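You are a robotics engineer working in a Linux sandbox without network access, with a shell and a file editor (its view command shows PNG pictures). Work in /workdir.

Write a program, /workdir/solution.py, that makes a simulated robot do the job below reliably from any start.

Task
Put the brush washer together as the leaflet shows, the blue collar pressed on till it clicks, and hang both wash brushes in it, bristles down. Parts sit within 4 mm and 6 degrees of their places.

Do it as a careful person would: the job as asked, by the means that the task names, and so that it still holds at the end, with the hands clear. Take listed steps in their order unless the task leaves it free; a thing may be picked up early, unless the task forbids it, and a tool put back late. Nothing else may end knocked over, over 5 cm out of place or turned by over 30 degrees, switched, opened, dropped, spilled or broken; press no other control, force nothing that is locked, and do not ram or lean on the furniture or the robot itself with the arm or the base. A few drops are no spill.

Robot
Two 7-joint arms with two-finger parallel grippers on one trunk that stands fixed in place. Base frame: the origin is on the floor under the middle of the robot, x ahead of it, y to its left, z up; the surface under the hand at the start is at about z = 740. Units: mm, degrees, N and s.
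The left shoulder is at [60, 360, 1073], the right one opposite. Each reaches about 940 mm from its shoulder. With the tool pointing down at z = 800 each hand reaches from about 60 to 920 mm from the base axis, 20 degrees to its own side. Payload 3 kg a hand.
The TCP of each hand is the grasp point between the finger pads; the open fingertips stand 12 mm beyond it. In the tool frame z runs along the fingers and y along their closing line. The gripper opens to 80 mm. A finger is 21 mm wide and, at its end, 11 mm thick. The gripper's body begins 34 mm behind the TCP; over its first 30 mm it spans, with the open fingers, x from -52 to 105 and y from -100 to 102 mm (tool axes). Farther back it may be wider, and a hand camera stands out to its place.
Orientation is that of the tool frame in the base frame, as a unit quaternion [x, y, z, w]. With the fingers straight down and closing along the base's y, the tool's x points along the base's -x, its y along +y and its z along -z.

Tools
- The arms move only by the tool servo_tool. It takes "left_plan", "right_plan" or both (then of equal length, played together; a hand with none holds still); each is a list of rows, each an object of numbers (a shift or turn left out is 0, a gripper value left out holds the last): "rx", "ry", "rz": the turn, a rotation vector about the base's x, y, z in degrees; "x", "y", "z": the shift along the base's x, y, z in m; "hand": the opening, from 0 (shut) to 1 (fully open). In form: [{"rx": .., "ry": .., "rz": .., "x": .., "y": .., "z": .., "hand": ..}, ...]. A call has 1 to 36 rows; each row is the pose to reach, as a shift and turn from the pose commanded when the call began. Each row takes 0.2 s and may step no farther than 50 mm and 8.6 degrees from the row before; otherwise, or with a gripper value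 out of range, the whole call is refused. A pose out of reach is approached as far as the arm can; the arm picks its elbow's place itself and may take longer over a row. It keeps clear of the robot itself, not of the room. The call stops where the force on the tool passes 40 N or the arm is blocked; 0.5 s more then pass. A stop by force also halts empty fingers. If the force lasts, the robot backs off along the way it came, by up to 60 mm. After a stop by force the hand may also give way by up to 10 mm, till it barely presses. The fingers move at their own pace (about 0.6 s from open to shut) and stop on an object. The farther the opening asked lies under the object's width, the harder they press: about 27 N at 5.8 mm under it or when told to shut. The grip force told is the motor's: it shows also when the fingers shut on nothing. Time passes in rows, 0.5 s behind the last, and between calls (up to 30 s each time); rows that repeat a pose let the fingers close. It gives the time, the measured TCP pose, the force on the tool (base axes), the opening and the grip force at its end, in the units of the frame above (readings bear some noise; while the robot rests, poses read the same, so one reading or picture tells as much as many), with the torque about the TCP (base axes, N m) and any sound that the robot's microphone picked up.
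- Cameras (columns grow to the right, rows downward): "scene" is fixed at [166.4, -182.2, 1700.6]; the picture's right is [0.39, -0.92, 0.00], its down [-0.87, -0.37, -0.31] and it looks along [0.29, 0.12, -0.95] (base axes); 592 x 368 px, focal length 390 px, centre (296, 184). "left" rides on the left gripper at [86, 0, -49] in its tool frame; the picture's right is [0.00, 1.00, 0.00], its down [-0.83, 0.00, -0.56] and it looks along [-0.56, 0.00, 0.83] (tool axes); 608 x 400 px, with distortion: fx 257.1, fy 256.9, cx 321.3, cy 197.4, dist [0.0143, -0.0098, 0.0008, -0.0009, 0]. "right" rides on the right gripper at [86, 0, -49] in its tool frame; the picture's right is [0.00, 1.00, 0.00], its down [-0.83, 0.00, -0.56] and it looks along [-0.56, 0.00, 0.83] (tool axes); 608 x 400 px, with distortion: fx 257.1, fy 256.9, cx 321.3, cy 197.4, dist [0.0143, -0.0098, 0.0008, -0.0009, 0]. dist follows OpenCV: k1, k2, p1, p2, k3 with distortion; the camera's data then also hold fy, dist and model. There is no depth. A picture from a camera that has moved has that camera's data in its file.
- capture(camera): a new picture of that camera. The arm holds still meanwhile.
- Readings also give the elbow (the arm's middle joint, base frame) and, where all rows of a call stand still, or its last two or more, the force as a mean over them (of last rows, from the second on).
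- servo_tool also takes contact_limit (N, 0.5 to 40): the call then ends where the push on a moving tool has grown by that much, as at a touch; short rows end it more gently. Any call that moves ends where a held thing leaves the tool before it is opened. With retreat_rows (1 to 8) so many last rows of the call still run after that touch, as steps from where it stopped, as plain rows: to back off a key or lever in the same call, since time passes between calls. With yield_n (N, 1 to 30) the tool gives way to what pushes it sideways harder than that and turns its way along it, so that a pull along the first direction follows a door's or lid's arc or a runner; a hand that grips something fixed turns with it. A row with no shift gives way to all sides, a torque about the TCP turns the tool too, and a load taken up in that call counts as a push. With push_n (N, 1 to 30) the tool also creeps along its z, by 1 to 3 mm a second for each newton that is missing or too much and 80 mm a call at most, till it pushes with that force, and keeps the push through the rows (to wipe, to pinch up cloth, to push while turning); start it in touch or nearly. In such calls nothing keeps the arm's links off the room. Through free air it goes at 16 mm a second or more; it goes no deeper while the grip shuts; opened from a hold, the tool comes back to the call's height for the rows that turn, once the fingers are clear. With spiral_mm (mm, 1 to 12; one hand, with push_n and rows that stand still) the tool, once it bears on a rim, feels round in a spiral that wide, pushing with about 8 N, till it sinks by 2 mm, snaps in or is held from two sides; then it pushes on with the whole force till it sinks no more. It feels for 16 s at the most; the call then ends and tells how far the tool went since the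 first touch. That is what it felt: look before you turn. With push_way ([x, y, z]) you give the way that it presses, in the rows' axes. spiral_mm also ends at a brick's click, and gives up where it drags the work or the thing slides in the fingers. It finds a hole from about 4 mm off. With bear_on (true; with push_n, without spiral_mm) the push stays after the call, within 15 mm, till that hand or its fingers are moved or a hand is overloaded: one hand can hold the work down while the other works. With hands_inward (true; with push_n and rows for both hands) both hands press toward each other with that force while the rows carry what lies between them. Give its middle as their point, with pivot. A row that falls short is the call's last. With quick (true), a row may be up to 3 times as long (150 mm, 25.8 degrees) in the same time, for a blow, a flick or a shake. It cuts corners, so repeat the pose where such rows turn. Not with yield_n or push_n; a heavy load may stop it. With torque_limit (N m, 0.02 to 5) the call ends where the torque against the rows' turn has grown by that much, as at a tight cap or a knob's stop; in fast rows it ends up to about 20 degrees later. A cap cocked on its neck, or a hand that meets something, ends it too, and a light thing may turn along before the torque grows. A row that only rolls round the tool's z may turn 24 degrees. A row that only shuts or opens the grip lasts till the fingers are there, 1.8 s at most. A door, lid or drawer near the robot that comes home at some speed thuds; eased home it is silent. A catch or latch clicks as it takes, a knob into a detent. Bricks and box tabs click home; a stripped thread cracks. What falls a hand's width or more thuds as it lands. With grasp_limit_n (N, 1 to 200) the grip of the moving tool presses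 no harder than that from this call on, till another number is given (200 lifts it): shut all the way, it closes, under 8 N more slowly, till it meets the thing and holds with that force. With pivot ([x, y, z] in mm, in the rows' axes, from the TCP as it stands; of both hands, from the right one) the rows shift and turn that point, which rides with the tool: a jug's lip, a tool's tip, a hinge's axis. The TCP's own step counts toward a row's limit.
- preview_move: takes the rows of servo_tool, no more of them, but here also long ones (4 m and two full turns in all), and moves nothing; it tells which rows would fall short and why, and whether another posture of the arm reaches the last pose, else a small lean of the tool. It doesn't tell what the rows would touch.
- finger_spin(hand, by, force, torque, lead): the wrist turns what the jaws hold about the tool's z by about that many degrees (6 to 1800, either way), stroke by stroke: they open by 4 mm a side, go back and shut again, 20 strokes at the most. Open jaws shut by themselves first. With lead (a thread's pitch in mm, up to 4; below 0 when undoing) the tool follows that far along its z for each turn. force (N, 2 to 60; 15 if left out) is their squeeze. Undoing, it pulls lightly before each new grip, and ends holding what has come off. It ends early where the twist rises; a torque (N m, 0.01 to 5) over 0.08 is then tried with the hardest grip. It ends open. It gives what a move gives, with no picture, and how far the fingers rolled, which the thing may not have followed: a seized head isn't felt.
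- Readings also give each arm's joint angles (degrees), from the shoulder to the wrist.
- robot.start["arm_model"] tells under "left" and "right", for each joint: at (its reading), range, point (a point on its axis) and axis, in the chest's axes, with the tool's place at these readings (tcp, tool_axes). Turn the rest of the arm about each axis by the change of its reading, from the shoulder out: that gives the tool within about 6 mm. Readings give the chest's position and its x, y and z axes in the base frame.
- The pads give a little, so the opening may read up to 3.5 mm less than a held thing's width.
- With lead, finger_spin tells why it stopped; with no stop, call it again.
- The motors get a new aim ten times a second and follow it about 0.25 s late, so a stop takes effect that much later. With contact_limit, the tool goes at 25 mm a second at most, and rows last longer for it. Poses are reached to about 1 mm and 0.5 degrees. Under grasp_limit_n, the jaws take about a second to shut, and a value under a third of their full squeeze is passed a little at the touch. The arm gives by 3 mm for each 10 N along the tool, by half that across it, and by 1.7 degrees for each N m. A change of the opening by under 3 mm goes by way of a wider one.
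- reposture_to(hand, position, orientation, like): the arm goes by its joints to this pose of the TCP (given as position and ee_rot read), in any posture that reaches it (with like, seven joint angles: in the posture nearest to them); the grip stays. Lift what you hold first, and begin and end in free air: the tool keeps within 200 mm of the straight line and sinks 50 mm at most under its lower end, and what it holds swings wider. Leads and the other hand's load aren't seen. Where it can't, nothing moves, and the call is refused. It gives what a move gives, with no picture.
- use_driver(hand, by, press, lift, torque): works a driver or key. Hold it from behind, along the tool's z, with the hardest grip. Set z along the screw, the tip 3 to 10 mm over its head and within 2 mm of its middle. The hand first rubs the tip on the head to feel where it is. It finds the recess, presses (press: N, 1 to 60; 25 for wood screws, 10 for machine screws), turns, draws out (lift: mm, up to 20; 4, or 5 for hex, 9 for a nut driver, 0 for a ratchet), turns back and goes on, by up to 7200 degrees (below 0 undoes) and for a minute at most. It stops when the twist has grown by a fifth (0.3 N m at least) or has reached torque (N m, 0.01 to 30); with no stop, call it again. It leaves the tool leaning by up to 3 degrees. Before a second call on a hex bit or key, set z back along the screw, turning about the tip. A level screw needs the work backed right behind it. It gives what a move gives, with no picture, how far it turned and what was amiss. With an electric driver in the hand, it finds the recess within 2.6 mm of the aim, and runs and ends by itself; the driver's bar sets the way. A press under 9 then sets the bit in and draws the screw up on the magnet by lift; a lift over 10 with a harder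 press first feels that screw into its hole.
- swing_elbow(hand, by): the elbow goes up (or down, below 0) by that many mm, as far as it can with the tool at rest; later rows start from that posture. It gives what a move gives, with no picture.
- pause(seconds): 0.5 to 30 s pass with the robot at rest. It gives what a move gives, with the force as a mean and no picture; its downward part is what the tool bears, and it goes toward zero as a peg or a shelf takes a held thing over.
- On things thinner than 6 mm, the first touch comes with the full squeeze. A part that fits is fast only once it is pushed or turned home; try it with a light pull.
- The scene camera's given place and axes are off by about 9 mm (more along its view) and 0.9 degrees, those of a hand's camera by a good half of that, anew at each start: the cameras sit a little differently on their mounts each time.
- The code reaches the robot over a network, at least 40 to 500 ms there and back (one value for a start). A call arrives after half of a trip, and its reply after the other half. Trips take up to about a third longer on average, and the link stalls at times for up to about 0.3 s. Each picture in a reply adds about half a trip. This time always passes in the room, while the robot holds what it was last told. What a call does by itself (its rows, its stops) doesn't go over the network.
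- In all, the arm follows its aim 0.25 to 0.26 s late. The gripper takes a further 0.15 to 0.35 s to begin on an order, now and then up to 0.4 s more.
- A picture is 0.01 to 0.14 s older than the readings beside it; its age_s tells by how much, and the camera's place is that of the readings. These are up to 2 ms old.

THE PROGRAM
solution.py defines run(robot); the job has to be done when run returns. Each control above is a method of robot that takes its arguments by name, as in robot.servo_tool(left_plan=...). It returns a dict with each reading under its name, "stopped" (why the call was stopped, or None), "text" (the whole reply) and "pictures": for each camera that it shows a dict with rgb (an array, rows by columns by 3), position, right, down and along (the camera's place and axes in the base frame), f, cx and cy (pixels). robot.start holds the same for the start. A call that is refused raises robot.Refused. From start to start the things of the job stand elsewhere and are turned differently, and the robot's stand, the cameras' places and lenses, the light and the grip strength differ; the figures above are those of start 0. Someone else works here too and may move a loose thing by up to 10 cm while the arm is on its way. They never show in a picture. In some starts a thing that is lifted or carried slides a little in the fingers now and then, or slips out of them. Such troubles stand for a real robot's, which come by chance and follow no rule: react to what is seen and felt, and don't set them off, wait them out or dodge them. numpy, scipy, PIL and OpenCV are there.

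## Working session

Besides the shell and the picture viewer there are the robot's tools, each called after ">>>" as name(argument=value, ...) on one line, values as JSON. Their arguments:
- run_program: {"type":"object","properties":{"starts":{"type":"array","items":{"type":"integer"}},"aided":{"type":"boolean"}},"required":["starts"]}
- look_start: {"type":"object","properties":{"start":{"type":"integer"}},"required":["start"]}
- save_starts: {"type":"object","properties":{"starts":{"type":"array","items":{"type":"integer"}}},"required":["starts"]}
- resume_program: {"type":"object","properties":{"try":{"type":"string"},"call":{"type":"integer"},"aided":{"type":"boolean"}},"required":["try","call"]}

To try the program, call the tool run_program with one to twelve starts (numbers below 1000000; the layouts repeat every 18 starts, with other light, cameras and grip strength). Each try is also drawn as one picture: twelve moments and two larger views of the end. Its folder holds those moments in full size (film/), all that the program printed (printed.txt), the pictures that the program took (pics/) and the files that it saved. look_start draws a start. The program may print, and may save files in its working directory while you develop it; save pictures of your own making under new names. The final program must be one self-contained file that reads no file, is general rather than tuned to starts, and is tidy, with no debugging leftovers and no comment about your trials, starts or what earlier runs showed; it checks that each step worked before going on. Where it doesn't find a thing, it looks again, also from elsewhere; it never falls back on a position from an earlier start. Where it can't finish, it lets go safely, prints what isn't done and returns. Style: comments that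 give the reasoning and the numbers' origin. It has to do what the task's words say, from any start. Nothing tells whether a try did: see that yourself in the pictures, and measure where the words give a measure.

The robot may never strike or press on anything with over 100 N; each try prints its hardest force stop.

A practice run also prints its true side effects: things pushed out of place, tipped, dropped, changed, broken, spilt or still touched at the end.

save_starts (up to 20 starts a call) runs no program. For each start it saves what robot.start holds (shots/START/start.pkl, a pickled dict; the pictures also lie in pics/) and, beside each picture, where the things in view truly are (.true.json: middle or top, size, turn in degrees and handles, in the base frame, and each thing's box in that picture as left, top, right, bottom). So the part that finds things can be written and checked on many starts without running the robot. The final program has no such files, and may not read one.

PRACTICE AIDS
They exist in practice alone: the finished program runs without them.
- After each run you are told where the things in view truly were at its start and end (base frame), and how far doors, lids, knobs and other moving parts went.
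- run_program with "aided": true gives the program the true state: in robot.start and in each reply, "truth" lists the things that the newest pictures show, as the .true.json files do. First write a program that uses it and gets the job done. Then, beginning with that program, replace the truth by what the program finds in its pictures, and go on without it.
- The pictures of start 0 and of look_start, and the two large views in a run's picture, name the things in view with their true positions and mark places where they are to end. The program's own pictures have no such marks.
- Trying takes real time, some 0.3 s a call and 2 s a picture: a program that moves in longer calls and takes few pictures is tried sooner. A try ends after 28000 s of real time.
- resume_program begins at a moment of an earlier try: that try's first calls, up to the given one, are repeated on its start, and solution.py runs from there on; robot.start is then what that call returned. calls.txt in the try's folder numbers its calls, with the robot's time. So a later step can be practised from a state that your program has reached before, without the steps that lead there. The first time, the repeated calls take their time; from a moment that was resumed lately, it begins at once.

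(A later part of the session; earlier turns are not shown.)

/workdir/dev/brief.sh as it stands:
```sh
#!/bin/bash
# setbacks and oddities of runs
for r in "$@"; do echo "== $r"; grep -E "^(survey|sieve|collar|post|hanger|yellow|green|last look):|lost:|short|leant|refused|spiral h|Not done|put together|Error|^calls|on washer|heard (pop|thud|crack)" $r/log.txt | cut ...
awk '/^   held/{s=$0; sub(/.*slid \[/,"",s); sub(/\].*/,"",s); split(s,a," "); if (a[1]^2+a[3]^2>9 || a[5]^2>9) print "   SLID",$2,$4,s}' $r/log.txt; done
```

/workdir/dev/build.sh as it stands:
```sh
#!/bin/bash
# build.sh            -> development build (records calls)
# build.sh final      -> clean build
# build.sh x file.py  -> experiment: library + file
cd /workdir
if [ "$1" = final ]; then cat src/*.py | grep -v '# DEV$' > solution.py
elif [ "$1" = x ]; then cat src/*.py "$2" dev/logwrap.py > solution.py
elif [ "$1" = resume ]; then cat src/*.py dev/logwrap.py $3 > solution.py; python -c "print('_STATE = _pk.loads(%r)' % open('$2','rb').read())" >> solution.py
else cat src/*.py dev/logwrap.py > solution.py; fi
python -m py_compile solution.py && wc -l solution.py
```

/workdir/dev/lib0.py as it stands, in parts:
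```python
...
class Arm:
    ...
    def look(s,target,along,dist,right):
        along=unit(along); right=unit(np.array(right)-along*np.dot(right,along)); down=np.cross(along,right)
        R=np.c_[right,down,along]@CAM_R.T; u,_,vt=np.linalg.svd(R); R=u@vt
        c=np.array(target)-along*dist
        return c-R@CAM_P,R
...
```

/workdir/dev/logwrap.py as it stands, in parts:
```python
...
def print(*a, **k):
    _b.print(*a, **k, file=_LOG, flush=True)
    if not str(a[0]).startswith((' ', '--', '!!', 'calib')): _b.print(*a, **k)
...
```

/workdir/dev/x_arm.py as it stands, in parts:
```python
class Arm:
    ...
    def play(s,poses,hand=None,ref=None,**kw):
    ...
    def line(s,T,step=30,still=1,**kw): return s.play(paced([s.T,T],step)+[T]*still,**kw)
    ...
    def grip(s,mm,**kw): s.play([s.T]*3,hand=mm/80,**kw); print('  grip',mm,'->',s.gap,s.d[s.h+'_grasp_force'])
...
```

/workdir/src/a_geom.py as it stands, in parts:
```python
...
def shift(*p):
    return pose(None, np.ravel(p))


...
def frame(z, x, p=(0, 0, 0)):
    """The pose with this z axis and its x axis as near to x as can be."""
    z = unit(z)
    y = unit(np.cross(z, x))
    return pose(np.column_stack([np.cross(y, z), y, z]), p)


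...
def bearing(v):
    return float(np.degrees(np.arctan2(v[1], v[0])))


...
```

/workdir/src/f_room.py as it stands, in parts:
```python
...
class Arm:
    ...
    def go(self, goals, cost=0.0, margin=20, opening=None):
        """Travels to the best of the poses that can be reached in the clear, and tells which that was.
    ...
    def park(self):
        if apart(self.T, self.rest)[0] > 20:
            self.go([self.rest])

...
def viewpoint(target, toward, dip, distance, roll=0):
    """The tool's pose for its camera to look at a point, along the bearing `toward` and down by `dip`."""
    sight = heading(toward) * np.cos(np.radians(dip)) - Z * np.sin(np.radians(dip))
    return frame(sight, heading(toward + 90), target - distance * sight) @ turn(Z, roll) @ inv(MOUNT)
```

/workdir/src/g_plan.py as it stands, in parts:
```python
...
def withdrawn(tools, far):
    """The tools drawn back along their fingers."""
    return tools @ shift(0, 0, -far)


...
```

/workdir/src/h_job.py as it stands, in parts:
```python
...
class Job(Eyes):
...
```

>>> run_program(starts=[66,67,68,69,70,71,72,73,74,75,76,77])

```text
start 66: the program ran to its end; ended at 528 s after 201 calls; force stops 0; side effects: none; picture: runs/026_start66/film.png
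truly, at the start (base frame, mm): washer pot middle [542.0, 151.0, 789.0], turned 132.0 degrees; scrub sieve middle [474.0, 381.0, 789.0], turned -2.0 degrees; square post middle [657.0, 144.0, 764.0], turned -98.0 degrees; brush hanger middle [658.0, -35.0, 764.0], turned 55.0 degrees; green wash brush middle [497.0, -57.0, 765.0], turned -90.0 degrees; yellow wash brush middle [497.0, 8.0, 765.0], turned -90.0 degrees; splash collar middle [633.0, 366.0, 763.0], turned -23.0 degrees; brush washer board middle [547.0, 139.0, 753.0], turned -90.0 degrees; brush washer leaflet middle [863.0, 67.0, 873.0], turned -93.0 degrees
truly, at the end (base frame, mm): washer pot middle [541.0, 151.0, 789.0], turned 132.0 degrees; scrub sieve middle [551.0, 142.0, 805.0], turned -70.0 degrees; square post middle [508.0, 187.0, 831.0], turned -138.0 degrees; brush hanger middle [536.0, 157.0, 886.0], turned 132.0 degrees; green wash brush middle [562.0, 129.0, 878.0], turned -170.0 degrees; yellow wash brush middle [539.0, 154.0, 879.0], turned -70.0 degrees; splash collar middle [549.0, 142.0, 832.0], turned -60.0 degrees
The brush washer is put together, with both brushes in it.
calls 202 pictures 86 real 1038 cpu 135

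start 67: the program ran to its end; ended at 550 s after 202 calls; force stops 0; side effects: none; picture: runs/026_start67/film.png
truly, at the start (base frame, mm): washer pot middle [442.0, 88.0, 789.0], turned 86.0 degrees; scrub sieve middle [383.0, 250.0, 790.0], turned -95.0 degrees; square post middle [658.0, 82.0, 764.0], turned -16.0 degrees; brush hanger middle [636.0, -188.0, 753.0], turned 2.0 degrees; green wash brush middle [504.0, -123.0, 765.0], turned -88.0 degrees; yellow wash brush middle [502.0, -59.0, 765.0], turned -88.0 degrees; splash collar middle [690.0, 306.0, 760.0], turned 108.0 degrees; brush washer leaflet middle [888.0, 28.0, 873.0], turned -90.0 degrees; brush washer board middle [548.0, 74.0, 753.0], turned -88.0 degrees
truly, at the end (base frame, mm): washer pot middle [442.0, 88.0, 789.0], turned 86.0 degrees; scrub sieve middle [441.0, 75.0, 805.0], turned -61.0 degrees; square post middle [445.0, 137.0, 831.0], turned -94.0 degrees; brush hanger middle [442.0, 96.0, 886.0], turned 86.0 degrees; green wash brush middle [439.0, 58.0, 878.0], turned -175.0 degrees; yellow wash brush middle [443.0, 92.0, 879.0], turned -140.0 degrees; splash collar middle [441.0, 76.0, 832.0], turned 84.0 degrees
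The brush washer is put together, with both brushes in it.
calls 203 pictures 82 real 1193 cpu 176

start 68: the program ran to its end; ended at 589 s after 194 calls; force stops 0; side effects: none; picture: runs/026_start68/film.png
truly, at the start (base frame, mm): washer pot middle [509.0, 47.0, 789.0], turned -50.0 degrees; scrub sieve middle [581.0, 297.0, 790.0], turned -122.0 degrees; square post middle [713.0, 57.0, 764.0], turned 0.0 degrees; brush hanger middle [595.0, -175.0, 764.0], turned 3.0 degrees; green wash brush middle [537.0, -129.0, 765.0], turned -95.0 degrees; yellow wash brush middle [542.0, -64.0, 765.0], turned -95.0 degrees; splash collar middle [742.0, 205.0, 763.0], turned 131.0 degrees; brush washer board middle [603.0, 62.0, 753.0], turned -95.0 degrees
truly, at the end (base frame, mm): washer pot middle [509.0, 48.0, 789.0], turned -50.0 degrees; scrub sieve middle [501.0, 56.0, 805.0], turned 159.0 degrees; square post middle [541.0, 10.0, 831.0], turned 130.0 degrees; brush hanger middle [515.0, 42.0, 886.0], turned -50.0 degrees; green wash brush middle [492.0, 70.0, 878.0], turned -30.0 degrees; yellow wash brush middle [513.0, 44.0, 879.0], turned -35.0 degrees; splash collar middle [502.0, 56.0, 832.0], turned 113.0 degrees
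The brush washer is put together, with both brushes in it.
calls 195 pictures 79 real 1175 cpu 167

start 69: the program ran to its end; ended at 619 s after 217 calls; force stops 0; side effects: none; picture: runs/026_start69/film.png
truly, at the start (base frame, mm): washer pot middle [549.0, 38.0, 789.0], turned -95.0 degrees; scrub sieve middle [629.0, 277.0, 785.0], turned -87.0 degrees; square post middle [743.0, 17.0, 764.0], turned -15.0 degrees; brush hanger middle [675.0, -3.0, 764.0], turned -67.0 degrees; green wash brush middle [586.0, -185.0, 765.0], turned -90.0 degrees; yellow wash brush middle [585.0, -120.0, 765.0], turned -90.0 degrees; splash collar middle [775.0, 183.0, 763.0], turned 23.0 degrees; brush washer board middle [633.0, 11.0, 753.0], turned -90.0 degrees
truly, at the end (base frame, mm): washer pot middle [549.0, 37.0, 789.0], turned -95.0 degrees; scrub sieve middle [550.0, 47.0, 805.0], turned -173.0 degrees; square post middle [545.0, -12.0, 831.0], turned 85.0 degrees; brush hanger middle [548.0, 29.0, 886.0], turned -95.0 degrees; green wash brush middle [552.0, 67.0, 878.0], turned -40.0 degrees; yellow wash brush middle [549.0, 33.0, 879.0], turned -27.0 degrees; splash collar middle [550.0, 49.0, 832.0], turned -12.0 degrees
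sieve: the sieve has slipped out of the fingers
post: the post does not go in
The brush washer is put together, with both brushes in it.
calls 218 pictures 92 real 1243 cpu 166

start 70: the program ran to its end; ended at 434 s after 175 calls; force stops 0; side effects: none; picture: runs/026_start70/film.png
truly, at the start (base frame, mm): washer pot middle [605.0, 10.0, 789.0], turned 41.0 degrees; scrub sieve middle [547.0, 184.0, 793.0], turned -156.0 degrees; square post middle [715.0, -21.0, 764.0], turned -85.0 degrees; brush hanger middle [770.0, -144.0, 761.0], turned -81.0 degrees; green wash brush middle [539.0, -207.0, 765.0], turned -95.0 degrees; yellow wash brush middle [545.0, -142.0, 765.0], turned -95.0 degrees; splash collar middle [668.0, 245.0, 760.0], turned -95.0 degrees; brush washer board middle [605.0, -16.0, 753.0], turned -95.0 degrees; brush washer leaflet middle [925.0, 4.0, 873.0], turned -84.0 degrees
truly, at the end (base frame, mm): washer pot middle [605.0, 10.0, 789.0], turned 41.0 degrees; scrub sieve middle [597.0, 3.0, 805.0], turned -169.0 degrees; square post middle [642.0, 43.0, 831.0], turned -49.0 degrees; brush hanger middle [611.0, 16.0, 886.0], turned 41.0 degrees; green wash brush middle [581.0, -9.0, 878.0], turned 180.0 degrees; yellow wash brush middle [607.0, 14.0, 879.0], turned 172.0 degrees; splash collar middle [596.0, 3.0, 832.0], turned -133.0 degrees
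The brush washer is put together, with both brushes in it.
calls 176 pictures 72 real 1227 cpu 201

start 71: the program ran to its end; ended at 503 s after 194 calls; force stops 0; side effects: none; picture: runs/026_start71/film.png
truly, at the start (base frame, mm): washer pot middle [562.0, 20.0, 789.0], turned -168.0 degrees; scrub sieve middle [404.0, 132.0, 783.0], turned 1.0 degrees; square post middle [700.0, 58.0, 764.0], turned 54.0 degrees; brush hanger middle [723.0, -135.0, 764.0], turned 93.0 degrees; green wash brush middle [536.0, -139.0, 765.0], turned -91.0 degrees; yellow wash brush middle [537.0, -74.0, 765.0], turned -91.0 degrees; splash collar middle [707.0, 271.0, 763.0], turned -17.0 degrees; brush washer board middle [590.0, 55.0, 753.0], turned -91.0 degrees
truly, at the end (base frame, mm): washer pot middle [562.0, 21.0, 789.0], turned -168.0 degrees; scrub sieve middle [574.0, 23.0, 805.0], turned -70.0 degrees; square post middle [514.0, 11.0, 831.0], turned 12.0 degrees; brush hanger middle [554.0, 19.0, 886.0], turned -168.0 degrees; green wash brush middle [590.0, 27.0, 878.0], turned -94.0 degrees; yellow wash brush middle [558.0, 20.0, 879.0], turned -29.0 degrees; splash collar middle [573.0, 23.0, 832.0], turned -32.0 degrees
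post: the post has slipped out of the fingers
The brush washer is put together, with both brushes in it.
calls 195 pictures 81 real 1209 cpu 180

start 72: the program ran to its end; ended at 1871 s after 311 calls; force stops 0; side effects: bw sieve on the floor; picture: runs/026_start72/film.png
truly, at the start (base frame, mm): washer pot middle [480.0, -82.0, 789.0], turned 158.0 degrees; scrub sieve middle [403.0, 193.0, 783.0], turned -23.0 degrees; square post middle [595.0, -62.0, 764.0], turned 101.0 degrees; brush hanger middle [627.0, -254.0, 764.0], turned -46.0 degrees; green wash brush middle [435.0, -262.0, 765.0], turned -90.0 degrees; yellow wash brush middle [435.0, -197.0, 765.0], turned -90.0 degrees; splash collar middle [566.0, 155.0, 763.0], turned -107.0 degrees; brush washer board middle [485.0, -66.0, 753.0], turned -90.0 degrees; brush washer leaflet middle [832.0, -85.0, 873.0], turned -85.0 degrees
truly, at the end (base frame, mm): washer pot middle [480.0, -82.0, 789.0], turned 158.0 degrees; scrub sieve middle [277.0, 394.0, 23.0], turned 98.0 degrees; square post middle [595.0, -62.0, 764.0], turned 110.0 degrees; brush hanger middle [627.0, -254.0, 764.0], turned -46.0 degrees; green wash brush middle [435.0, -262.0, 765.0], turned -90.0 degrees; yellow wash brush middle [435.0, -197.0, 765.0], turned -90.0 degrees; splash collar middle [566.0, 155.0, 763.0], turned -107.0 degrees
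sieve: the sieve has slipped out of the fingers
sieve: the sieve has slipped out of the fingers
sieve: the sieve is not to be found
sieve: the sieve is not to be found
sieve: the sieve is not to be found
sieve: the sieve is not to be found
sieve: the sieve is not to be found
sieve: the sieve is not to be found
Not done: sieve, collar, post, hanger, yellow, green, last look.
calls 312 pictures 132 real 2954 cpu 1329

start 73: the program ran to its end; ended at 623 s after 232 calls; force stops 0; side effects: none; picture: runs/026_start73/film.png
truly, at the start (base frame, mm): washer pot middle [659.0, 125.0, 789.0], turned 92.0 degrees; scrub sieve middle [612.0, 327.0, 789.0], turned 94.0 degrees; square post middle [765.0, 95.0, 764.0], turned -94.0 degrees; brush hanger middle [539.0, 14.0, 764.0], turned 168.0 degrees; green wash brush middle [606.0, -105.0, 765.0], turned -90.0 degrees; yellow wash brush middle [606.0, -40.0, 765.0], turned -90.0 degrees; splash collar middle [794.0, 318.0, 761.0], turned -34.0 degrees; brush washer board middle [655.0, 90.0, 753.0], turned -90.0 degrees
truly, at the end (base frame, mm): washer pot middle [658.0, 125.0, 789.0], turned 92.0 degrees; scrub sieve middle [659.0, 114.0, 805.0], turned 37.0 degrees; square post middle [656.0, 174.0, 831.0], turned 2.0 degrees; brush hanger middle [658.0, 133.0, 886.0], turned 92.0 degrees; green wash brush middle [659.0, 95.0, 878.0], turned 107.0 degrees; yellow wash brush middle [658.0, 130.0, 879.0], turned 137.0 degrees; splash collar middle [659.0, 113.0, 832.0], turned -53.0 degrees
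post: the post is not where it was
hanger: the hanger has slipped out of the fingers
hanger: the hanger has slipped out of the fingers
The brush washer is put together, with both brushes in it.
calls 233 pictures 98 real 1233 cpu 172

start 74: the program ran to its end; ended at 554 s after 210 calls; force stops 0; side effects: none; picture: runs/026_start74/film.png
truly, at the start (base frame, mm): washer pot middle [435.0, -13.0, 789.0], turned -30.0 degrees; scrub sieve middle [479.0, 200.0, 793.0], turned 123.0 degrees; square post middle [660.0, 4.0, 764.0], turned -13.0 degrees; brush hanger middle [504.0, -287.0, 759.0], turned -73.0 degrees; green wash brush middle [504.0, -199.0, 765.0], turned -89.0 degrees; yellow wash brush middle [503.0, -134.0, 765.0], turned -89.0 degrees; splash collar middle [642.0, 255.0, 761.0], turned 132.0 degrees; brush washer board middle [550.0, -2.0, 753.0], turned -89.0 degrees; brush washer leaflet middle [870.0, 83.0, 873.0], turned -99.0 degrees
truly, at the end (base frame, mm): washer pot middle [435.0, -13.0, 789.0], turned -30.0 degrees; scrub sieve middle [424.0, -8.0, 805.0], turned 51.0 degrees; square post middle [478.0, -37.0, 831.0], turned 150.0 degrees; brush hanger middle [442.0, -17.0, 886.0], turned -30.0 degrees; green wash brush middle [410.0, 1.0, 878.0], turned 6.0 degrees; yellow wash brush middle [439.0, -16.0, 879.0], turned -15.0 degrees; splash collar middle [425.0, -7.0, 832.0], turned 81.0 degrees
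The brush washer is put together, with both brushes in it.
calls 211 pictures 86 real 1269 cpu 208

start 75: the program ran to its end; ended at 463 s after 171 calls; force stops 0; side effects: none; picture: runs/026_start75/film.png
truly, at the start (base frame, mm): washer pot middle [657.0, 103.0, 789.0], turned 98.0 degrees; scrub sieve middle [493.0, 206.0, 789.0], turned -163.0 degrees; square post middle [764.0, 120.0, 764.0], turned 101.0 degrees; brush hanger middle [605.0, -189.0, 753.0], turned -28.0 degrees; green wash brush middle [601.0, -78.0, 765.0], turned -91.0 degrees; yellow wash brush middle [603.0, -13.0, 765.0], turned -91.0 degrees; splash collar middle [789.0, 361.0, 760.0], turned -77.0 degrees; brush washer board middle [654.0, 117.0, 753.0], turned -91.0 degrees
truly, at the end (base frame, mm): washer pot middle [657.0, 103.0, 789.0], turned 98.0 degrees; scrub sieve middle [659.0, 92.0, 805.0], turned -133.0 degrees; square post middle [650.0, 152.0, 831.0], turned -82.0 degrees; brush hanger middle [656.0, 111.0, 886.0], turned 98.0 degrees; green wash brush middle [661.0, 73.0, 878.0], turned 174.0 degrees; yellow wash brush middle [657.0, 108.0, 879.0], turned 173.0 degrees; splash collar middle [658.0, 92.0, 832.0], turned -110.0 degrees
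The brush washer is put together, with both brushes in it.
calls 172 pictures 71 real 1007 cpu 137

start 76: the program ran to its end; ended at 540 s after 194 calls; force stops 0; side effects: none; picture: runs/026_start76/film.png
truly, at the start (base frame, mm): washer pot middle [475.0, 87.0, 789.0], turned -17.0 degrees; scrub sieve middle [440.0, 278.0, 789.0], turned -33.0 degrees; square post middle [706.0, 83.0, 764.0], turned -6.0 degrees; brush hanger middle [723.0, -57.0, 764.0], turned 138.0 degrees; green wash brush middle [538.0, -110.0, 765.0], turned -93.0 degrees; yellow wash brush middle [541.0, -45.0, 765.0], turned -93.0 degrees; splash collar middle [701.0, 303.0, 763.0], turned -156.0 degrees
truly, at the end (base frame, mm): washer pot middle [475.0, 87.0, 789.0], turned -17.0 degrees; scrub sieve middle [464.0, 90.0, 805.0], turned -10.0 degrees; brush hanger middle [482.0, 84.0, 886.0], turned -17.0 degrees; green wash brush middle [446.0, 96.0, 878.0], turned 107.0 degrees; yellow wash brush middle [479.0, 85.0, 879.0], turned -33.0 degrees; splash collar middle [464.0, 90.0, 832.0], turned 175.0 degrees
The brush washer is put together, with both brushes in it.
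calls 195 pictures 77 real 1212 cpu 181

start 77: the program ran to its end; ended at 579 s after 202 calls; force stops 0; side effects: none; picture: runs/026_start77/film.png
truly, at the start (base frame, mm): washer pot middle [521.0, 91.0, 789.0], turned -66.0 degrees; scrub sieve middle [419.0, 306.0, 785.0], turned -149.0 degrees; square post middle [701.0, 83.0, 764.0], turned -10.0 degrees; brush hanger middle [793.0, 27.0, 753.0], turned -86.0 degrees; green wash brush middle [541.0, -117.0, 765.0], turned -90.0 degrees; yellow wash brush middle [542.0, -52.0, 765.0], turned -90.0 degrees; splash collar middle [703.0, 332.0, 761.0], turned 65.0 degrees; brush washer board middle [591.0, 78.0, 753.0], turned -90.0 degrees
truly, at the end (base frame, mm): washer pot middle [521.0, 91.0, 789.0], turned -66.0 degrees; scrub sieve middle [516.0, 102.0, 805.0], turned 134.0 degrees; square post middle [541.0, 47.0, 831.0], turned 114.0 degrees; brush hanger middle [524.0, 84.0, 886.0], turned -66.0 degrees; green wash brush middle [509.0, 119.0, 878.0], turned -18.0 degrees; yellow wash brush middle [522.0, 87.0, 879.0], turned -56.0 degrees; splash collar middle [516.0, 102.0, 832.0], turned 10.0 degrees
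The brush washer is put together, with both brushes in it.
calls 203 pictures 89 real 1129 cpu 147
```

```bash
cd /workdir; dev/brief.sh runs/026_* | grep -v "^calls\|put together"; sed -n 9,42p runs/026_start72/log.txt | cut -c1-250
```

```text
== runs/026_start66
      short (4.48691514684682, 0.0) {}
== runs/026_start67
== runs/026_start68
== runs/026_start69
      lost: None 0.2 [549.8  48.7 945.2] {}
sieve: the sieve has slipped out of the fingers
post: the post does not go in
   SLID post 0.71 -11.93   0.25  -6.88  -0.05   0.93   0.08
   SLID post 0.69 -2.91  0.15 -1.43 -0.09  1.02  0.14
   SLID post 0.69  2.81 -0.2   1.37  0.04 -0.33 -0.07
   SLID post 0.71 -2.78 -0.04 -1.19  0.05  0.67 -0.07
   SLID post 0.87 10.84  0.43  6.82  0.02 -0.39 -0.03
== runs/026_start70
   SLID green 0.75 -0.32 -0.58  0.32 -0.04 -3.02  0.15
== runs/026_start71
      lost: stopped in row 4 (left hand): the held thing left the tool; the commanded pose is now the measured one 0.0 [700.2  78.  810.7] {'stopped in row 4 (left hand)'
post: the post has slipped out of the fingers
   SLID post 0.63 -3.38 -0.21  3.03 -0.07 -0.38 -0.14
== runs/026_start72
      lost: stopped in row 4 (right hand): the held thing left the tool; the commanded pose is now the measured one 0.1 [403.9 193.7 851.8] {'stopped in row 4 (right hand
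sieve: the sieve has slipped out of the fingers
      lost: stopped in row 17 (right hand): the held thing left the tool; the commanded pose is now the measured one 0.1 [490.  -87.  944.8] {'stopped in row 17 (right ha
sieve: the sieve has slipped out of the fingers
      heard thud
   on washer sieve 0.05 [ -3.31  -9.66  38.89 -20.98   7.88  -0.05]
sieve: the sieve is not to be found
sieve: the sieve is not to be found
sieve: the sieve is not to be found
sieve: the sieve is not to be found
sieve: the sieve is not to be found
sieve: the sieve is not to be found
Not done: sieve, collar, post, hanger, yellow, green, last look.
== runs/026_start73
post: the post is not where it was
      lost: stopped in row 7 (left hand): the held thing left the tool; the commanded pose is now the measured one 0.0 [501.   24.1 835.9] {'stopped in row 7 (left hand)'
hanger: the hanger has slipped out of the fingers
      lost: stopped in row 7 (left hand): the held thing left the tool; the commanded pose is now the measured one 0.0 [486.   27.3 835.2] {'stopped in row 7 (left hand)'
hanger: the hanger has slipped out of the fingers
   SLID post 0.79 -3.   -0.04  1.06  0.07  2.82  0.09
   SLID green 0.77 -0.99 -0.01  2.01  0.04  3.51  0.09
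== runs/026_start74
== runs/026_start75
== runs/026_start76
== runs/026_start77
   spot sieve 0.82 (array([404.08, 193.27, 752.68]), array([0.  , 0.01, 1.  ]))
   spot post 0.56 (array([595.63, -62.05, 764.45]), array([ 0.02,  1.  , -0.01]))
   spot post 0.67 (array([596.25, -62.49, 763.4 ]), array([-0.  ,  1.  ,  0.02]))
-- call 30 clock 42.3 cpu 78 []
   plan sieve right cost 1.9 grip at [ 0.  0. 77.] along [ 0.  0. -1.] x [-1.  0.  0.]
   there sieve 0.80 moved 0.8 [ 0.24 -0.46  0.46 -0.28 -0.    0.01]
   there sieve 0.78 moved 0.4 [-0.12  0.14  0.06 -0.01 -0.12  0.01]
   gap 12.0 miss [ 0.1  -0.11  0.3  -0.13  0.21  0.54] [-0.11  0.28 -0.1 ]
      lost: stopped in row 4 (right hand): the held thing left the tool; the commanded pose is now the measured one 0.1 [403.9 193.7 851.8] {'stopped in row 4 (right hand)': 'the held thing left the tool; the commanded pose is now the measured one'}
sieve: the sieve has slipped out of the fingers
!! setback at call 36 [('left', None, 79.9, array([ 319.9,  439.7, 1090. ])), ('right', None, 0.1, array([403.9, 193.7, 851.8]))] {'sieve'}
-- call 37 clock 42.3 cpu 86 []
   spot sieve 0.80 (array([405.5 , 194.32, 753.1 ]), array([-0.  ,  0.01,  1.  ]))
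   seated sieve [ 184.71 -228.3   -22.04] tilt 0.6
   plan sieve right cost 2.0 grip at [ 0.  0. 77.] along [ 0.  0. -1.] x [ 1. -0.  0.]
   there sieve 0.84 moved 0.8 [-0.47  0.51  0.21  0.04  0.22  0.01]
   there sieve 0.81 moved 0.3 [-0.2  -0.01  0.25 -0.03  0.04  0.  ]
   gap 11.9 miss [ 0.47  0.64  0.55 -0.17 -0.01  0.08] [ 0.    0.15 -0.02]
      lost: stopped in row 17 (right hand): the held thing left the tool; the commanded pose is now the measured one 0.1 [490.  -87.  944.8] {'stopped in row 17 (right hand)': 'the held thing left the tool; the commanded pose is now the measured one'
sieve: the sieve has slipped out of the fingers
!! setback at call 52 [('left', None, 79.9, array([ 320.9,  441. , 1089.8])), ('right', None, 0.1, array([490. , -87. , 944.8]))] {'sieve'}
      heard thud
-- call 53 clock 166.7 cpu 98 []
   in place sieve 0.02
   on washer sieve 0.05 [ -3.31  -9.66  38.89 -20.98   7.88  -0.05]
   spot sieve 0.37 (array([446.55, 150.17, 781.01]), array([-0.  , -0.78, -0.62]))
   spot sieve 0.08 (array([439.94, 158.88, 777.9 ]), array([-0.  , -0.88, -0.48]))
   spot sieve 0.32 (array([ 330.96, -190.86,  781.37]), array([ 0.94,  0.  , -0.34]))
   spot sieve 0.14 (array([ 363.02, -220.16,  745.84]), array([-0.26, -0.02,  0.97]))
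   spot sieve 0.14 (array([203.72, 313.87, 778.71]), array([ 0.92,  0.  , -0.39]))
   spot sieve 0.22 (array([ 308.62, -196.91,  776.46]), array([ 0.98, -0.01, -0.22]))
   spot sieve 0.20 (array([449.01, -43.96, 759.62]), array([ 0.21, -0.05,  0.98]))
   spot sieve 0.23 (array([ 644.12, -232.76,  761.07]), array([-0.92,  0.01, -0.4 ]))
sieve: the sieve is not to be found
```

```bash
cd /workdir; grep -n "plan post" -A48 runs/026_start69/log.txt | cut -c1-200 | head -75; cat dev/lg.py dev/pic.py
```

```text
38:   plan post right cost 5.5 grip at [-7.  0. 86.] along [ 0.84  0.   -0.54] x [-0.54  0.   -0.84]
39-      follow right [ 36.  56. -21.  78.  64.  53.  73.] [16. 53.  7. 80. 40. 42. 81.] (0.9295104932003292, 0.26457012540438546) False
40-   there post 0.56 moved 1.3 [ 0.67  0.05  0.9  -0.34 -0.14 -0.  ]
41-   there post 0.57 moved 0.4 [ 0.27 -0.11  0.27  0.01 -0.17  0.  ]
42-   gap 8.8 miss [-0.11 -0.55  0.9  -0.12  0.2  -0.24] [ 0.22 -0.09  0.08]
43-      follow left [ -7.   8.  67. 145. -77.  53.  80.] [ 44.   3.  16. 145. -73.  47.  78.] (1.0904509700610991, 0.29755115550687194) False
44-   watcher cost 2.7 [-268.68   71.99  112.38] jaw [-1.    0.09 -0.  ] [ 33.2   3.4  26.8 145.4 -73.3  47.3  78.2]
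45-   held post score 0.74 pot 0.66 slid [ 1.19 -0.21 -0.18  0.    0.65  0.  ] off [-2.01 -0.9  72.66 -0.02  0.58 -0.31] [0.82 0.64 0.67 0.63]
46--- call 73 clock 247.5 cpu 94 ['sieve', 'collar']
47-   held post score 0.73 pot 0.67 slid [ 1.69 -0.42  0.56  0.1  -0.71 -0.16] off [ 0.26  0.09 39.43  0.12 -0.52  0.07] [0.84 0.63 0.66 0.62]
48-   hover h 37.7 off [-0.13 -0.41  0.   -0.07 -0.12  0.07] F [ 0.43 -0.07 -0.52] tq [-0.01  0.   -0.01] gap 8.8 {}
49-   lowered h -0.9 off [ 0.37 -0.37  0.   -0.07 -0.12  0.07] F [ 0.7  0.3 -0.3] tq [ 0.04  0.02 -0.03] gap 8.8 {'stopped in row 5 (right hand)': "the force on the tool changed by as much as was aske
50-   held post score 0.71 pot 0.69 slid [-11.93   0.25  -6.88  -0.05   0.93   0.08] off [-0.2  -0.02 12.78  0.03  0.81  0.12] [0.78 0.64 0.69 0.63]
51-   held post score 0.70 pot 0.62 slid [ 2.36 -0.06  1.16  0.03 -0.45 -0.05] off [-0.07  0.06 38.56  0.13 -0.22  0.11] [0.83 0.59 0.61 0.57]
52-   hover h 37.5 off [-0.09 -0.16  0.   -0.21 -0.3  -0.44] F [-0.92  0.13 -0.21] tq [0.05 0.08 0.02] gap 8.8 {}
53-   lowered h 10.3 off [ 0.36 -0.5   0.   -0.16 -0.3   0.14] F [-1.4 -0.2  0.7] tq [0.01 0.08 0.02] gap 8.8 {'stopped in row 4 (right hand)': "the force on the tool changed by as much as was asked; 
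54-   pressed h 10.3 off [ 0.41 -0.53  0.   -0.2  -0.12  0.21] F [-1.   0.   1.7] tq [-0.01  0.02 -0.01] gap 8.8 {'stopped in row 6 (right hand)': "the force on the tool changed by as much as was aske
55-   held post score 0.69 pot 0.66 slid [-2.91  0.15 -1.43 -0.09  1.02  0.14] off [-0.33 -0.19 13.39 -0.04  0.9   0.27] [0.73 0.62 0.71 0.58]
56-   held post score 0.67 pot 0.63 slid [ 2.44 -0.06  1.32 -0.02 -0.83  0.04] off [ 0.14 -0.02 38.65  0.27 -0.57 -0.44] [0.84 0.56 0.63 0.59]
57-   hover h 36.4 off [ 0.55  0.16 -0.    0.15 -0.07  0.06] F [-0.05 -0.35 -0.68] tq [-0.05  0.    0.03] gap 8.8 {}
58-   lowered h 10.9 off [ 0.45  0.04 -0.    0.16 -0.21  0.06] F [ 0.7 -0.5 -0.3] tq [ 0.03  0.07 -0.01] gap 8.8 {'stopped in row 4 (right hand)': "the force on the tool changed by as much as was aske
59-   pressed h 10.8 off [ 0.45 -0.24  0.   -0.21 -0.3   0.23] F [-1.1 -1.   2. ] tq [-0.03  0.06 -0.03] gap 8.8 {'stopped in row 7 (right hand)': "the force on the tool changed by as much as was aske
60-   held post score 0.68 pot 0.67 slid [-2.37  0.07 -1.58  0.    0.42 -0.01] off [ 0.05 -0.22 13.63 -0.22  0.12  0.32] [0.75 0.59 0.71 0.59]
61-   held post score 0.69 pot 0.62 slid [ 2.81 -0.2   1.37  0.04 -0.33 -0.07] off [-0.   -0.08 38.56  0.34 -0.22 -0.26] [0.84 0.6  0.63 0.57]
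62-   hover h 37.6 off [-0.08 -0.09  0.   -0.37 -0.14  0.19] F [-0.08  1.65 -0.05] tq [ 0.15 -0.02 -0.02] gap 8.8 {}
63-   lowered h 10.3 off [ 0.27  0.16 -0.    0.12  0.07 -0.38] F [0.4 0.1 0.2] tq [ 0.04 -0.02  0.01] gap 8.8 {'stopped in row 4 (right hand)': "the force on the tool changed by as much as was asked; 
64-   pressed h 10.3 off [-0.02  0.06 -0.    0.03  0.28 -0.23] F [-0.4  0.6  0.5] tq [0.06 0.01 0.01] gap 8.8 {'stopped in row 7 (right hand)': "the force on the tool changed by as much as was asked; 
65-   held post score 0.71 pot 0.67 slid [-2.78 -0.04 -1.19  0.05  0.67 -0.07] off [-0.31 -0.1  13.25 -0.05  0.95 -0.19] [0.76 0.63 0.67 0.61]
66-post: the post does not go in
67-!! setback at call 108 [('left', None, 80.0, array([360.8,   8.5, 908.9])), ('right', 'post', 8.8, array([544.6, -15.8, 877.3]))] set()
68--- call 109 clock 247.5 cpu 101 ['sieve', 'collar']
69-      follow left [  34.   48.  -32.   81.   64.   88. -192.] [   5.   43.    9.   83.   38.   73. -182.] (1.2616677562139855, 0.3275990628412633) False
70-   watcher cost 3.0 [240.89 139.08 112.38] jaw [-1.    0.08  0.  ] [   3.1   42.9   11.4   83.8   36.5   72.9 -181.4]
71-   held post score 0.87 pot 0.70 slid [10.84  0.43  6.82  0.02 -0.39 -0.03] off [ 0.26 -0.32 61.16 -0.03 -0.49  0.39] [0.87 0.81 0.78 0.64]
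72--- call 116 clock 334.6 cpu 107 ['sieve', 'collar']
73-   held post score 0.84 pot 0.69 slid [-0.51 -0.32 -0.15  0.04  0.32 -0.07] off [-0.95  0.52 41.49  0.18  0.42 -0.21] [0.87 0.74 0.7  0.62]
74-   held post score 0.87 pot 0.66 slid [-0.59  0.06 -0.3  -0.05 -0.11  0.07] off [ 1.03  0.37 38.11 -0.14 -0.35 -0.36] [0.86 0.78 0.66 0.61]
75-   held post score 0.85 pot 0.65 slid [-0.28 -0.48 -0.07  0.05  0.02 -0.08] off [ 0.47 -0.57 37.38 -0.18 -0.26 -0.01] [0.86 0.79 0.61 0.61]
76-   hover h 36.3 off [-0.33 -0.52  0.    0.12  0.3   0.07] F [-0.23  0.02 -0.36] tq [-0.03 -0.02 -0.01] gap 8.8 {}
77-   lowered h 1.9 off [-0.37 -0.02  0.    0.12  0.3   0.07] F [ 0.6  0.1 -0.6] tq [ 0.02 -0.07  0.  ] gap 8.8 {'stopped in row 5 (right hand)': "the force on the tool changed by as much as was asked
78-   pressed h 1.9 off [-0.26 -0.11  0.    0.12  0.3   0.07] F [0.  0.1 1.3] tq [-0.01  0.03  0.  ] gap 8.8 {'stopped in row 6 (right hand)': "the force on the tool changed by as much as was asked; t
79-   held post score 0.75 pot 0.68 slid [ 0.02  0.33  0.04 -0.07  1.04  0.11] off [-1.57  0.1   1.81  0.25  1.34  0.22] [0.69 0.68 0.66 0.59]
80-   in place post 0.77
81-   seated post [ 0.06 -0.09 -0.85] tilt 0.0
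82--- call 134 clock 334.6 cpu 110 ['sieve', 'collar', 'post']
83-   plan hanger right cost 2.5 grip at [ 0.  0. 25.] along [ 0.  0. -1.] x [ 1. -0.  0.]
84-   there hanger 0.89 moved 0.9 [-0.42  0.44  0.47  0.07 -0.32 -0.03]
85-   there hanger 0.71 moved 0.8 [ 0.51 -0.17  0.44 -0.32 -0.25 -0.02]
86-   gap 18.5 miss [-0.39  0.52  0.5   0.44 -0.41  0.03] [0.14 0.03 0.11]
from off import *
log=load(sys.argv[1]); a,b=int(sys.argv[2]),int(sys.argv[3])
for i,(n,kw,d) in list(enumerate(log))[a:b+1]:
    h=kw.get('hand') or kw.get('camera') or ('left' if 'left_plan' in kw else 'right')
    print(i,n,h,{k:(len(v) if k.endswith('plan') else v) for k,v in kw.items() if k not in('position','orientation','like','hand','camera')},d.get('clock'),d.get(h+'_position'),'F',d.get(h+'_force'),'tq',d.get(h+'_torque'),'gap',d.get(h+'_finger_gap'),(d.get('stopped') or '')[:150],{k[:40]:str(v)[:100] for k,v in d.items() if k not in ('text','pictures','clock','stopped','taken','truth') and not k.startswith(('left_','right_','chest','stopped')) and 'allow' not in k} or '')
# pic.py run scale cols call[:x,y,w,h] ...  -> dev/v.png
from off import *
log=load(sys.argv[1]); s=float(sys.argv[2]); cols=int(sys.argv[3]); ims=[]
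for a in sys.argv[4:]:
    i,*c=a.split(':'); d=log[int(i)][2]; im=list(d['pictures'].values())[0]['rgb'][::-1,::-1,::-1]
    if c: x,y,w,h=map(int,c[0].split(',')); im=im[y:y+h,x:x+w]
    im=cv2.resize(im,None,fx=s,fy=s,interpolation=cv2.INTER_CUBIC if s>1 else cv2.INTER_AREA); cv2.putText(im,i,(4,16),0,0.55,(0,0,255),2); ims.append(im)
H=max(i.shape[0] for i in ims); W=max(i.shape[1] for i in ims)
ims=[cv2.copyMakeBorder(i,0,H-i.shape[0],0,W-i.shape[1],0) for i in ims]
while len(ims)%cols: ims.append(np.zeros_like(ims[0]))
cv2.imwrite('/workdir/dev/v.png',np.vstack([np.hstack(ims[i:i+cols]) for i in range(0,len(ims),cols)]))
```

```bash
cd /workdir; cat > dev/x_flip.py <<'E'


# ---- development only: watch the release of a turned collar
def _watched_let_go(self, arm):
    T = arm.T @ arm.hold
    print('release at', T[:3, 3], 'axis', T[:3, 2], 'tool z', arm.T[:3, 2], 'tcp', arm.T[:3, 3])
    side = bearing(arm.T[:3, 2])
    goals = [viewpoint(T[:3, 3], side + a, dip, d) for a in (90, -90, 120, -120, 60, -60, 150, -150) for dip in (30, 45) for d in (260, 320, 380)]
    arm.other.go(goals, np.arange(len(goals)) / 20, margin=30, opening=80)
    def shot(tag):
        v = arm.other.look(); cv2.imwrite('flip_%s.png' % tag, v.rgb[::-1, ::-1, ::-1]); print('shot', tag, arm.gap, arm.force, arm.reply.get('heard'))
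    shot('0')
    arm.load = None
    arm.grip(min(80, arm.width + 12)); shot('1')
    arm.line(withdrawn(arm.T, 25), contact_limit=10); shot('2')
    arm.line(withdrawn(arm.T, 25), contact_limit=10); shot('3')
    arm.line(withdrawn(arm.T, 40), contact_limit=10); shot('4')
    arm.line(shift(0, 0, 80) @ arm.T, contact_limit=10); shot('5')
    # how near may the fingertips of the two hands come?
    left, right = self.arms
    for a in self.arms: a.park()
    for a in self.arms:
        a.go([frame((0, -a.side, -0.6), Z, (480, 40 + 90 * a.side, 1050))], opening=10)
    for a in self.arms: print('hand', a.hand, a.T[:3, 3], a.T[:3, 2])
    rows = [dict(y=-0.01 * k) for k in range(1, 16)]
    print('preview', left.robot.preview_move(left_plan=rows)['text'][:900])
    for k in range(14):
        s = left.play([shift(0, -10, 0) @ left.T] * 2, contact_limit=5)
        print('near', left.T[:3, 3] - right.T[:3, 3], s, left.reply['text'][:200] if s else '')
        if s: break
    raise SystemExit
Job.let_go = _watched_let_go
Job.leave = lambda self: None
_run0 = _run
def _run(r):
    try: _run0(r)
    except SystemExit: pass
E
dev/build.sh resume runs/023_start62/state_88.pkl dev/x_flip.py
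```

```text
1985 solution.py
```

>>> resume_program(try="023_start62", call=88)

```text
start 62: the program ran to its end; ended at 343 s after 48 calls; force stops 0; side effects: none; picture: runs/027_start62/film.png
truly, at the start (base frame, mm): washer pot middle [501.0, 44.0, 789.0], turned -75.0 degrees; scrub sieve middle [326.0, -33.0, 785.0], turned -16.0 degrees; square post middle [615.0, 30.0, 764.0], turned -65.0 degrees; brush hanger middle [678.0, 89.0, 762.0], turned 127.0 degrees; green wash brush middle [460.0, -175.0, 765.0], turned -89.0 degrees; yellow wash brush middle [459.0, -110.0, 765.0], turned -89.0 degrees; splash collar middle [425.0, 246.0, 763.0], turned -127.0 degrees; brush washer board middle [505.0, 22.0, 753.0], turned -89.0 degrees; brush washer leaflet middle [851.0, 80.0, 873.0], turned -91.0 degrees
truly, at the end (base frame, mm): washer pot middle [501.0, 44.0, 789.0], turned -75.0 degrees; scrub sieve middle [326.0, -46.0, 785.0], turned -8.0 degrees; square post middle [615.0, 30.0, 764.0], turned -65.0 degrees; brush hanger middle [678.0, 89.0, 762.0], turned 127.0 degrees; yellow wash brush middle [459.0, -110.0, 765.0], turned -89.0 degrees; splash collar middle [394.0, 265.0, 762.0], turned -49.0 degrees; brush washer board middle [505.0, 22.0, 753.0], turned -89.0 degrees; brush washer leaflet middle [851.0, 80.0, 873.0], turned -91.0 degrees
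release at [411.34 211.36 792.77] axis [-0.   -0.93  0.38] tool z [-0.   -0.97 -0.26] tcp [457.5 220.2 789.2]
shot 0 1.8 [0.37 0.15 1.73] None
shot 1 15.8 [ 0.04 -0.18  0.1 ] None
shot 2 15.8 [-0.32  0.61 -0.04] None
shot 3 15.8 [ 0.07  0.27 -0.03] None
shot 4 15.8 [ 0.03  0.26 -0.27] None
shot 5 15.8 [-0.17 -0.17  0.03] None
hand left [ 478.7  129.5 1047.4] [ 0.01 -0.85 -0.52]
hand right [ 480.9  -50.8 1048.6] [-0.    0.86 -0.52]
preview every row is in reach
near [ -2.5 170.5  -1.2] False 
near [ -2.7 160.3  -1.2] False 
near [ -1.8 151.5  -1.2] False 
near [ -1.8 142.2  -1.3] False 
near [ -2.2 132.3  -1.9] False 
near [ -2.6 121.7  -2.2] False 
near [ -1.7 111.7  -1.4] False 
near [ -1.9 100.9  -1.2] False 
near [-2.  91.4 -0.1] False 
near [-1.9 81.8 -0.7] False 
near [-2.6 71.4 -1.3] False 
near [-2.2 61.4 -1. ] False 
near [-1.7 50.1 -1.4] False 
near [-2.1 41.  -1.8] False 
calls 49 pictures 11 real 97 cpu 26
```

```bash
cd /workdir; ls runs/027_start62 | head -20; python - <<'E'
import cv2, numpy as np
ims=[cv2.imread('runs/027_start62/flip_%d.png'%i)[80:330,130:450] for i in range(6)]
ims=[cv2.resize(i,None,fx=1.3,fy=1.3,interpolation=cv2.INTER_CUBIC) for i in ims]
cv2.imwrite('dev/v.png',np.vstack([np.hstack(ims[:3]),np.hstack(ims[3:])]))
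E
```

```text
calls.pkl
calls.txt
film
film.png
flip_0.png
flip_1.png
flip_2.png
flip_3.png
flip_4.png
flip_5.png
log.txt
pics
printed.txt
solution.py
state_88.pkl
```

View /workdir/dev/v.png

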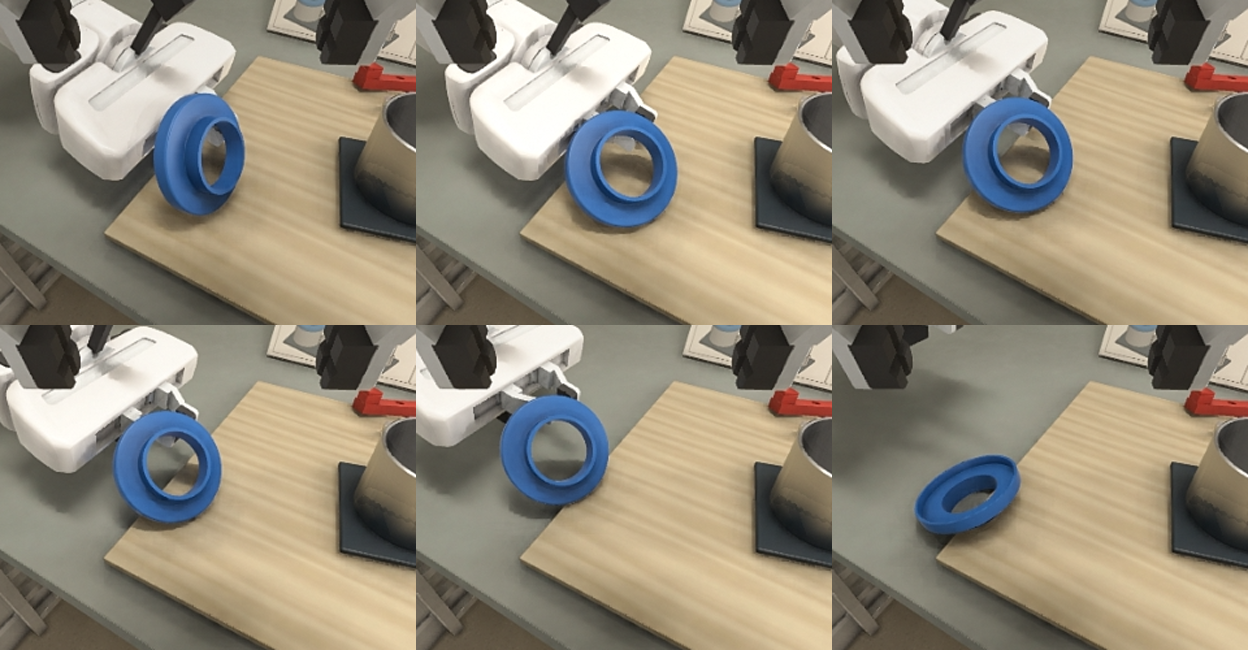

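```bash
cd /workdir/dev; cat t29.py off.py fake.py ed.py | head -120; OMP_NUM_THREADS=1 python lg.py ../runs/026_start69 73 84 | cut -c1-200; OMP_NUM_THREADS=1 python pic.py ../runs/026_start69 1 2 79 80
```

```text
# replay see_held: run state calls(pairs: own,watcher)...
from st import *
run,st=sys.argv[1],int(sys.argv[2]); n=int(run.split('start')[1])%18
log=load('../runs/'+run); job=job_of(f'../runs/{run}/state_{st}.pkl',n); arm=next(a for a in job.arms if a.load); c=list(map(int,sys.argv[3:])); S=[]
for a,b in zip(c[::2],c[1::2]):
    V=[view_at(log,job,a),view_at(log,job,b)]; arm.look=lambda:V[0]; arm.other.look=lambda:V[1]
    job.see_held(arm); print('    hold',arm.hold[:3,3],arm.hold[:3,2])
    draw(V,[job.things[arm.load]],zoom=3,cols=2,out='w.png'); im=cv2.imread('w.png'); S.append(cv2.resize(im,None,fx=700/im.shape[0],fy=700/im.shape[0]))
cv2.imwrite('v.png',np.hstack(S))
import pickle,sys,time,glob,json
for f in sorted(glob.glob('/workdir/src/*.py')): exec(compile(open(f).read(),f,'exec'))
np.set_printoptions(suppress=True,linewidth=170,precision=2)
def draw(views,things,out='/workdir/dev/v.png',zoom=2,cols=3,crop=True,mask=False,maxw=1500):
    ims=[]
    for v in views:
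        im=v.rgb[:,:,::-1].copy()
        if mask: im[v.open==0]//=2
        im=cv2.resize(im,None,fx=zoom,fy=zoom,interpolation=cv2.INTER_CUBIC); al=[]
        for t in things:
            _,p,n=v.outline(t,things); al.append(p)
            for u in p: cv2.circle(im,tuple(int(round(a)) for a in (u+0.5)*zoom-0.5),1 if zoom>1.5 else 0,(0,255,0) if t.name!='green' else (255,0,255),-1)
        al=np.vstack(al) if al else []
        if crop and len(al):
            lo=np.maximum(al.min(0)*zoom-25,0).astype(int); hi=(al.max(0)*zoom+25).astype(int); im=im[lo[1]:hi[1],lo[0]:hi[0]]
        ims.append(im[::-1,::-1])
    H=max(i.shape[0] for i in ims); W=max(i.shape[1] for i in ims)
    ims=[cv2.copyMakeBorder(i,0,H-i.shape[0],0,W-i.shape[1],0) for i in ims]
    while len(ims)%cols: ims.append(np.zeros_like(ims[0]))
    im=np.vstack([np.hstack(ims[i:i+cols]) for i in range(0,len(ims),cols)]); s=min(1,maxw/max(im.shape))
    cv2.imwrite(out,cv2.resize(im,None,fx=s,fy=s,interpolation=cv2.INTER_AREA))
def load(folder):
    log=pickle.load(open(folder+'/calls.pkl','rb'))
    for n,kw,d in log:
        for p in (d.get('pictures') or {}).values(): p['rgb']=cv2.imdecode(p['rgb'],1)
    return log
def views_of(log):
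    M={h:Unknown(np.eye(4),(5,5,5,.7,.7,.7)) for h in('left','right')}; V=[]; truth={}
    for n,kw,d in log:
        for t in d.get('truth') or []: truth.setdefault(t['name'],t)
        if 'left_position' in d: st=d
        if n=='capture':
            h=kw['camera']; V.append(View(d['pictures'][h],h,M[h],{k:pose(Rotation.from_quat(st[k+'_ee_rot']).as_matrix(),st[k+'_position']) for k in M},{k:st[k+'_finger_gap'] for k in M}))
    return V,M,truth
NAMES=dict(pot='washer pot',sieve='scrub sieve',post='square post',hanger='brush hanger',green='green wash brush',yellow='yellow wash brush',collar='splash collar',board='brush washer board',leaflet='brush washer leaflet')
def tell(t,truth,sc=0):
    k=truth.get(NAMES[t.name]) if t else None
    if t is None: print('   none'); return
    m=t.middle
    print('  %-8s score %.2f at %s yaw %.0f tilt %.1f'%(t.name,sc,m.round(1),bearing(t.T[:3,0]),angle(t.T[:3,2],Z)), '' if not k else '| off %s truth yaw %s tilt %s'%((m-k['centre']).round(1),k['yaw'],k.get('tilt')))
_extra=lambda a:''
# kinematic stand-in for quick checks of the planner
from off import *
class Fake:
    class Refused(Exception): pass
    def __init__(s,n):
        s.start=pickle.load(open(f'/workdir/shots/{n}/start.pkl','rb')); s.d=dict(s.start,text='',stopped=None); s.rows=0
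        s.ch={h:Chain(s.start['arm_model'][h],pose(np.array(s.start['chest axes']).T,s.start['chest position']),1 if h=='left' else -1) for h in('left','right')}
    def pause(s,seconds): return dict(s.d)
    def servo_tool(s,left_plan=None,right_plan=None,**kw):
        h='left' if left_plan else 'right'; T0=pose(Rotation.from_quat(s.d[h+'_ee_rot']).as_matrix(),s.d[h+'_position']); q=np.array(s.d[h+'_joint angles']); P=T0
        for r in left_plan or right_plan:
            T=pose(Rotation.from_rotvec([r['rx'],r['ry'],r['rz']],degrees=True).as_matrix()@T0[:3,:3],T0[:3,3]+1000*np.array([r['x'],r['y'],r['z']]))
            d,a=apart(T,P); assert d<=50 and a<=8.6,(d,a); P=T; s.rows+=1
            q=s.ch[h].solve([T],[q],relax=False)[0][0]
            if 'hand' in r: s.d[h+'_finger_gap']=r['hand']*80
        T=s.ch[h].forward(q)[0][0]
        s.d.update({h+'_position':T[:3,3],h+'_ee_rot':Rotation.from_matrix(T[:3,:3]).as_quat(),h+'_joint angles':q}); return dict(s.d)
    def reposture_to(s,hand,position,orientation,like):
        s.d.update({hand+'_position':position,hand+'_ee_rot':orientation,hand+'_joint angles':like}); return dict(s.d)
    def capture(s,camera): return s.start
if __name__=='__main__':
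    r=Fake(int(sys.argv[1])); exec(open('/workdir/dev/x_survey.py').read()); _pk=pickle
    r.log=[(0,0,{'truth':json.load(open(f))['things']}) for f in glob.glob(f'/workdir/shots/{sys.argv[1]}/**/*.true.json',recursive=True)]
    t=time.time(); run(r); print(time.time()-t,r.rows)
def sub(f,a,b,n=1):
    f='/workdir/src/'+f.removesuffix('.py')+'.py' if '/' not in f else f
    s=open(f).read(); assert s.count(a)>=1,(f,a); assert n==0 or s.count(a)==1,('many',f,a); open(f,'w').write(s.replace(a,b))
73 capture left {} None None F None tq None gap None  
74 servo_tool right {'right_plan': 6, 'contact_limit': 6} 252.4 [544.6, -16.9, 892.4] F [0.2, -0.5, -0.3] tq [-0.04, -0.01, 0.01] gap 8.8  
75 capture right {} None None F None tq None gap None  
76 capture left {} None None F None tq None gap None  
77 servo_tool right {'right_plan': 3, 'contact_limit': 6} 256.2 [544.8, -16.7, 890.7] F [-0.3, -0.2, -0.7] tq [-0.01, 0.0, -0.01] gap 8.8  
78 servo_tool right {'right_plan': 6, 'contact_limit': 5} 259.1 [544.8, -16.2, 852.1] F [0.7, 0.3, -0.3] tq [0.04, 0.02, -0.03] gap 8.8 stopped in row 5 (right hand): the force on the tool changed by 
79 capture right {} None None F None tq None gap None  
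80 capture left {} None None F None tq None gap None  
81 servo_tool right {'right_plan': 6, 'contact_limit': 10} 265.9 [544.4, -16.1, 878.3] F [0.0, 0.1, -0.6] tq [0.01, 0.01, 0.0] gap 8.8  
82 servo_tool right {'right_plan': 3, 'contact_limit': 6} 267.5 [544.8, -16.9, 880.4] F [0.0, -0.8, -0.6] tq [0.0, 0.0, 0.02] gap 8.8  
83 capture right {} None None F None tq None gap None  
84 capture left {} None None F None tq None gap None  
```

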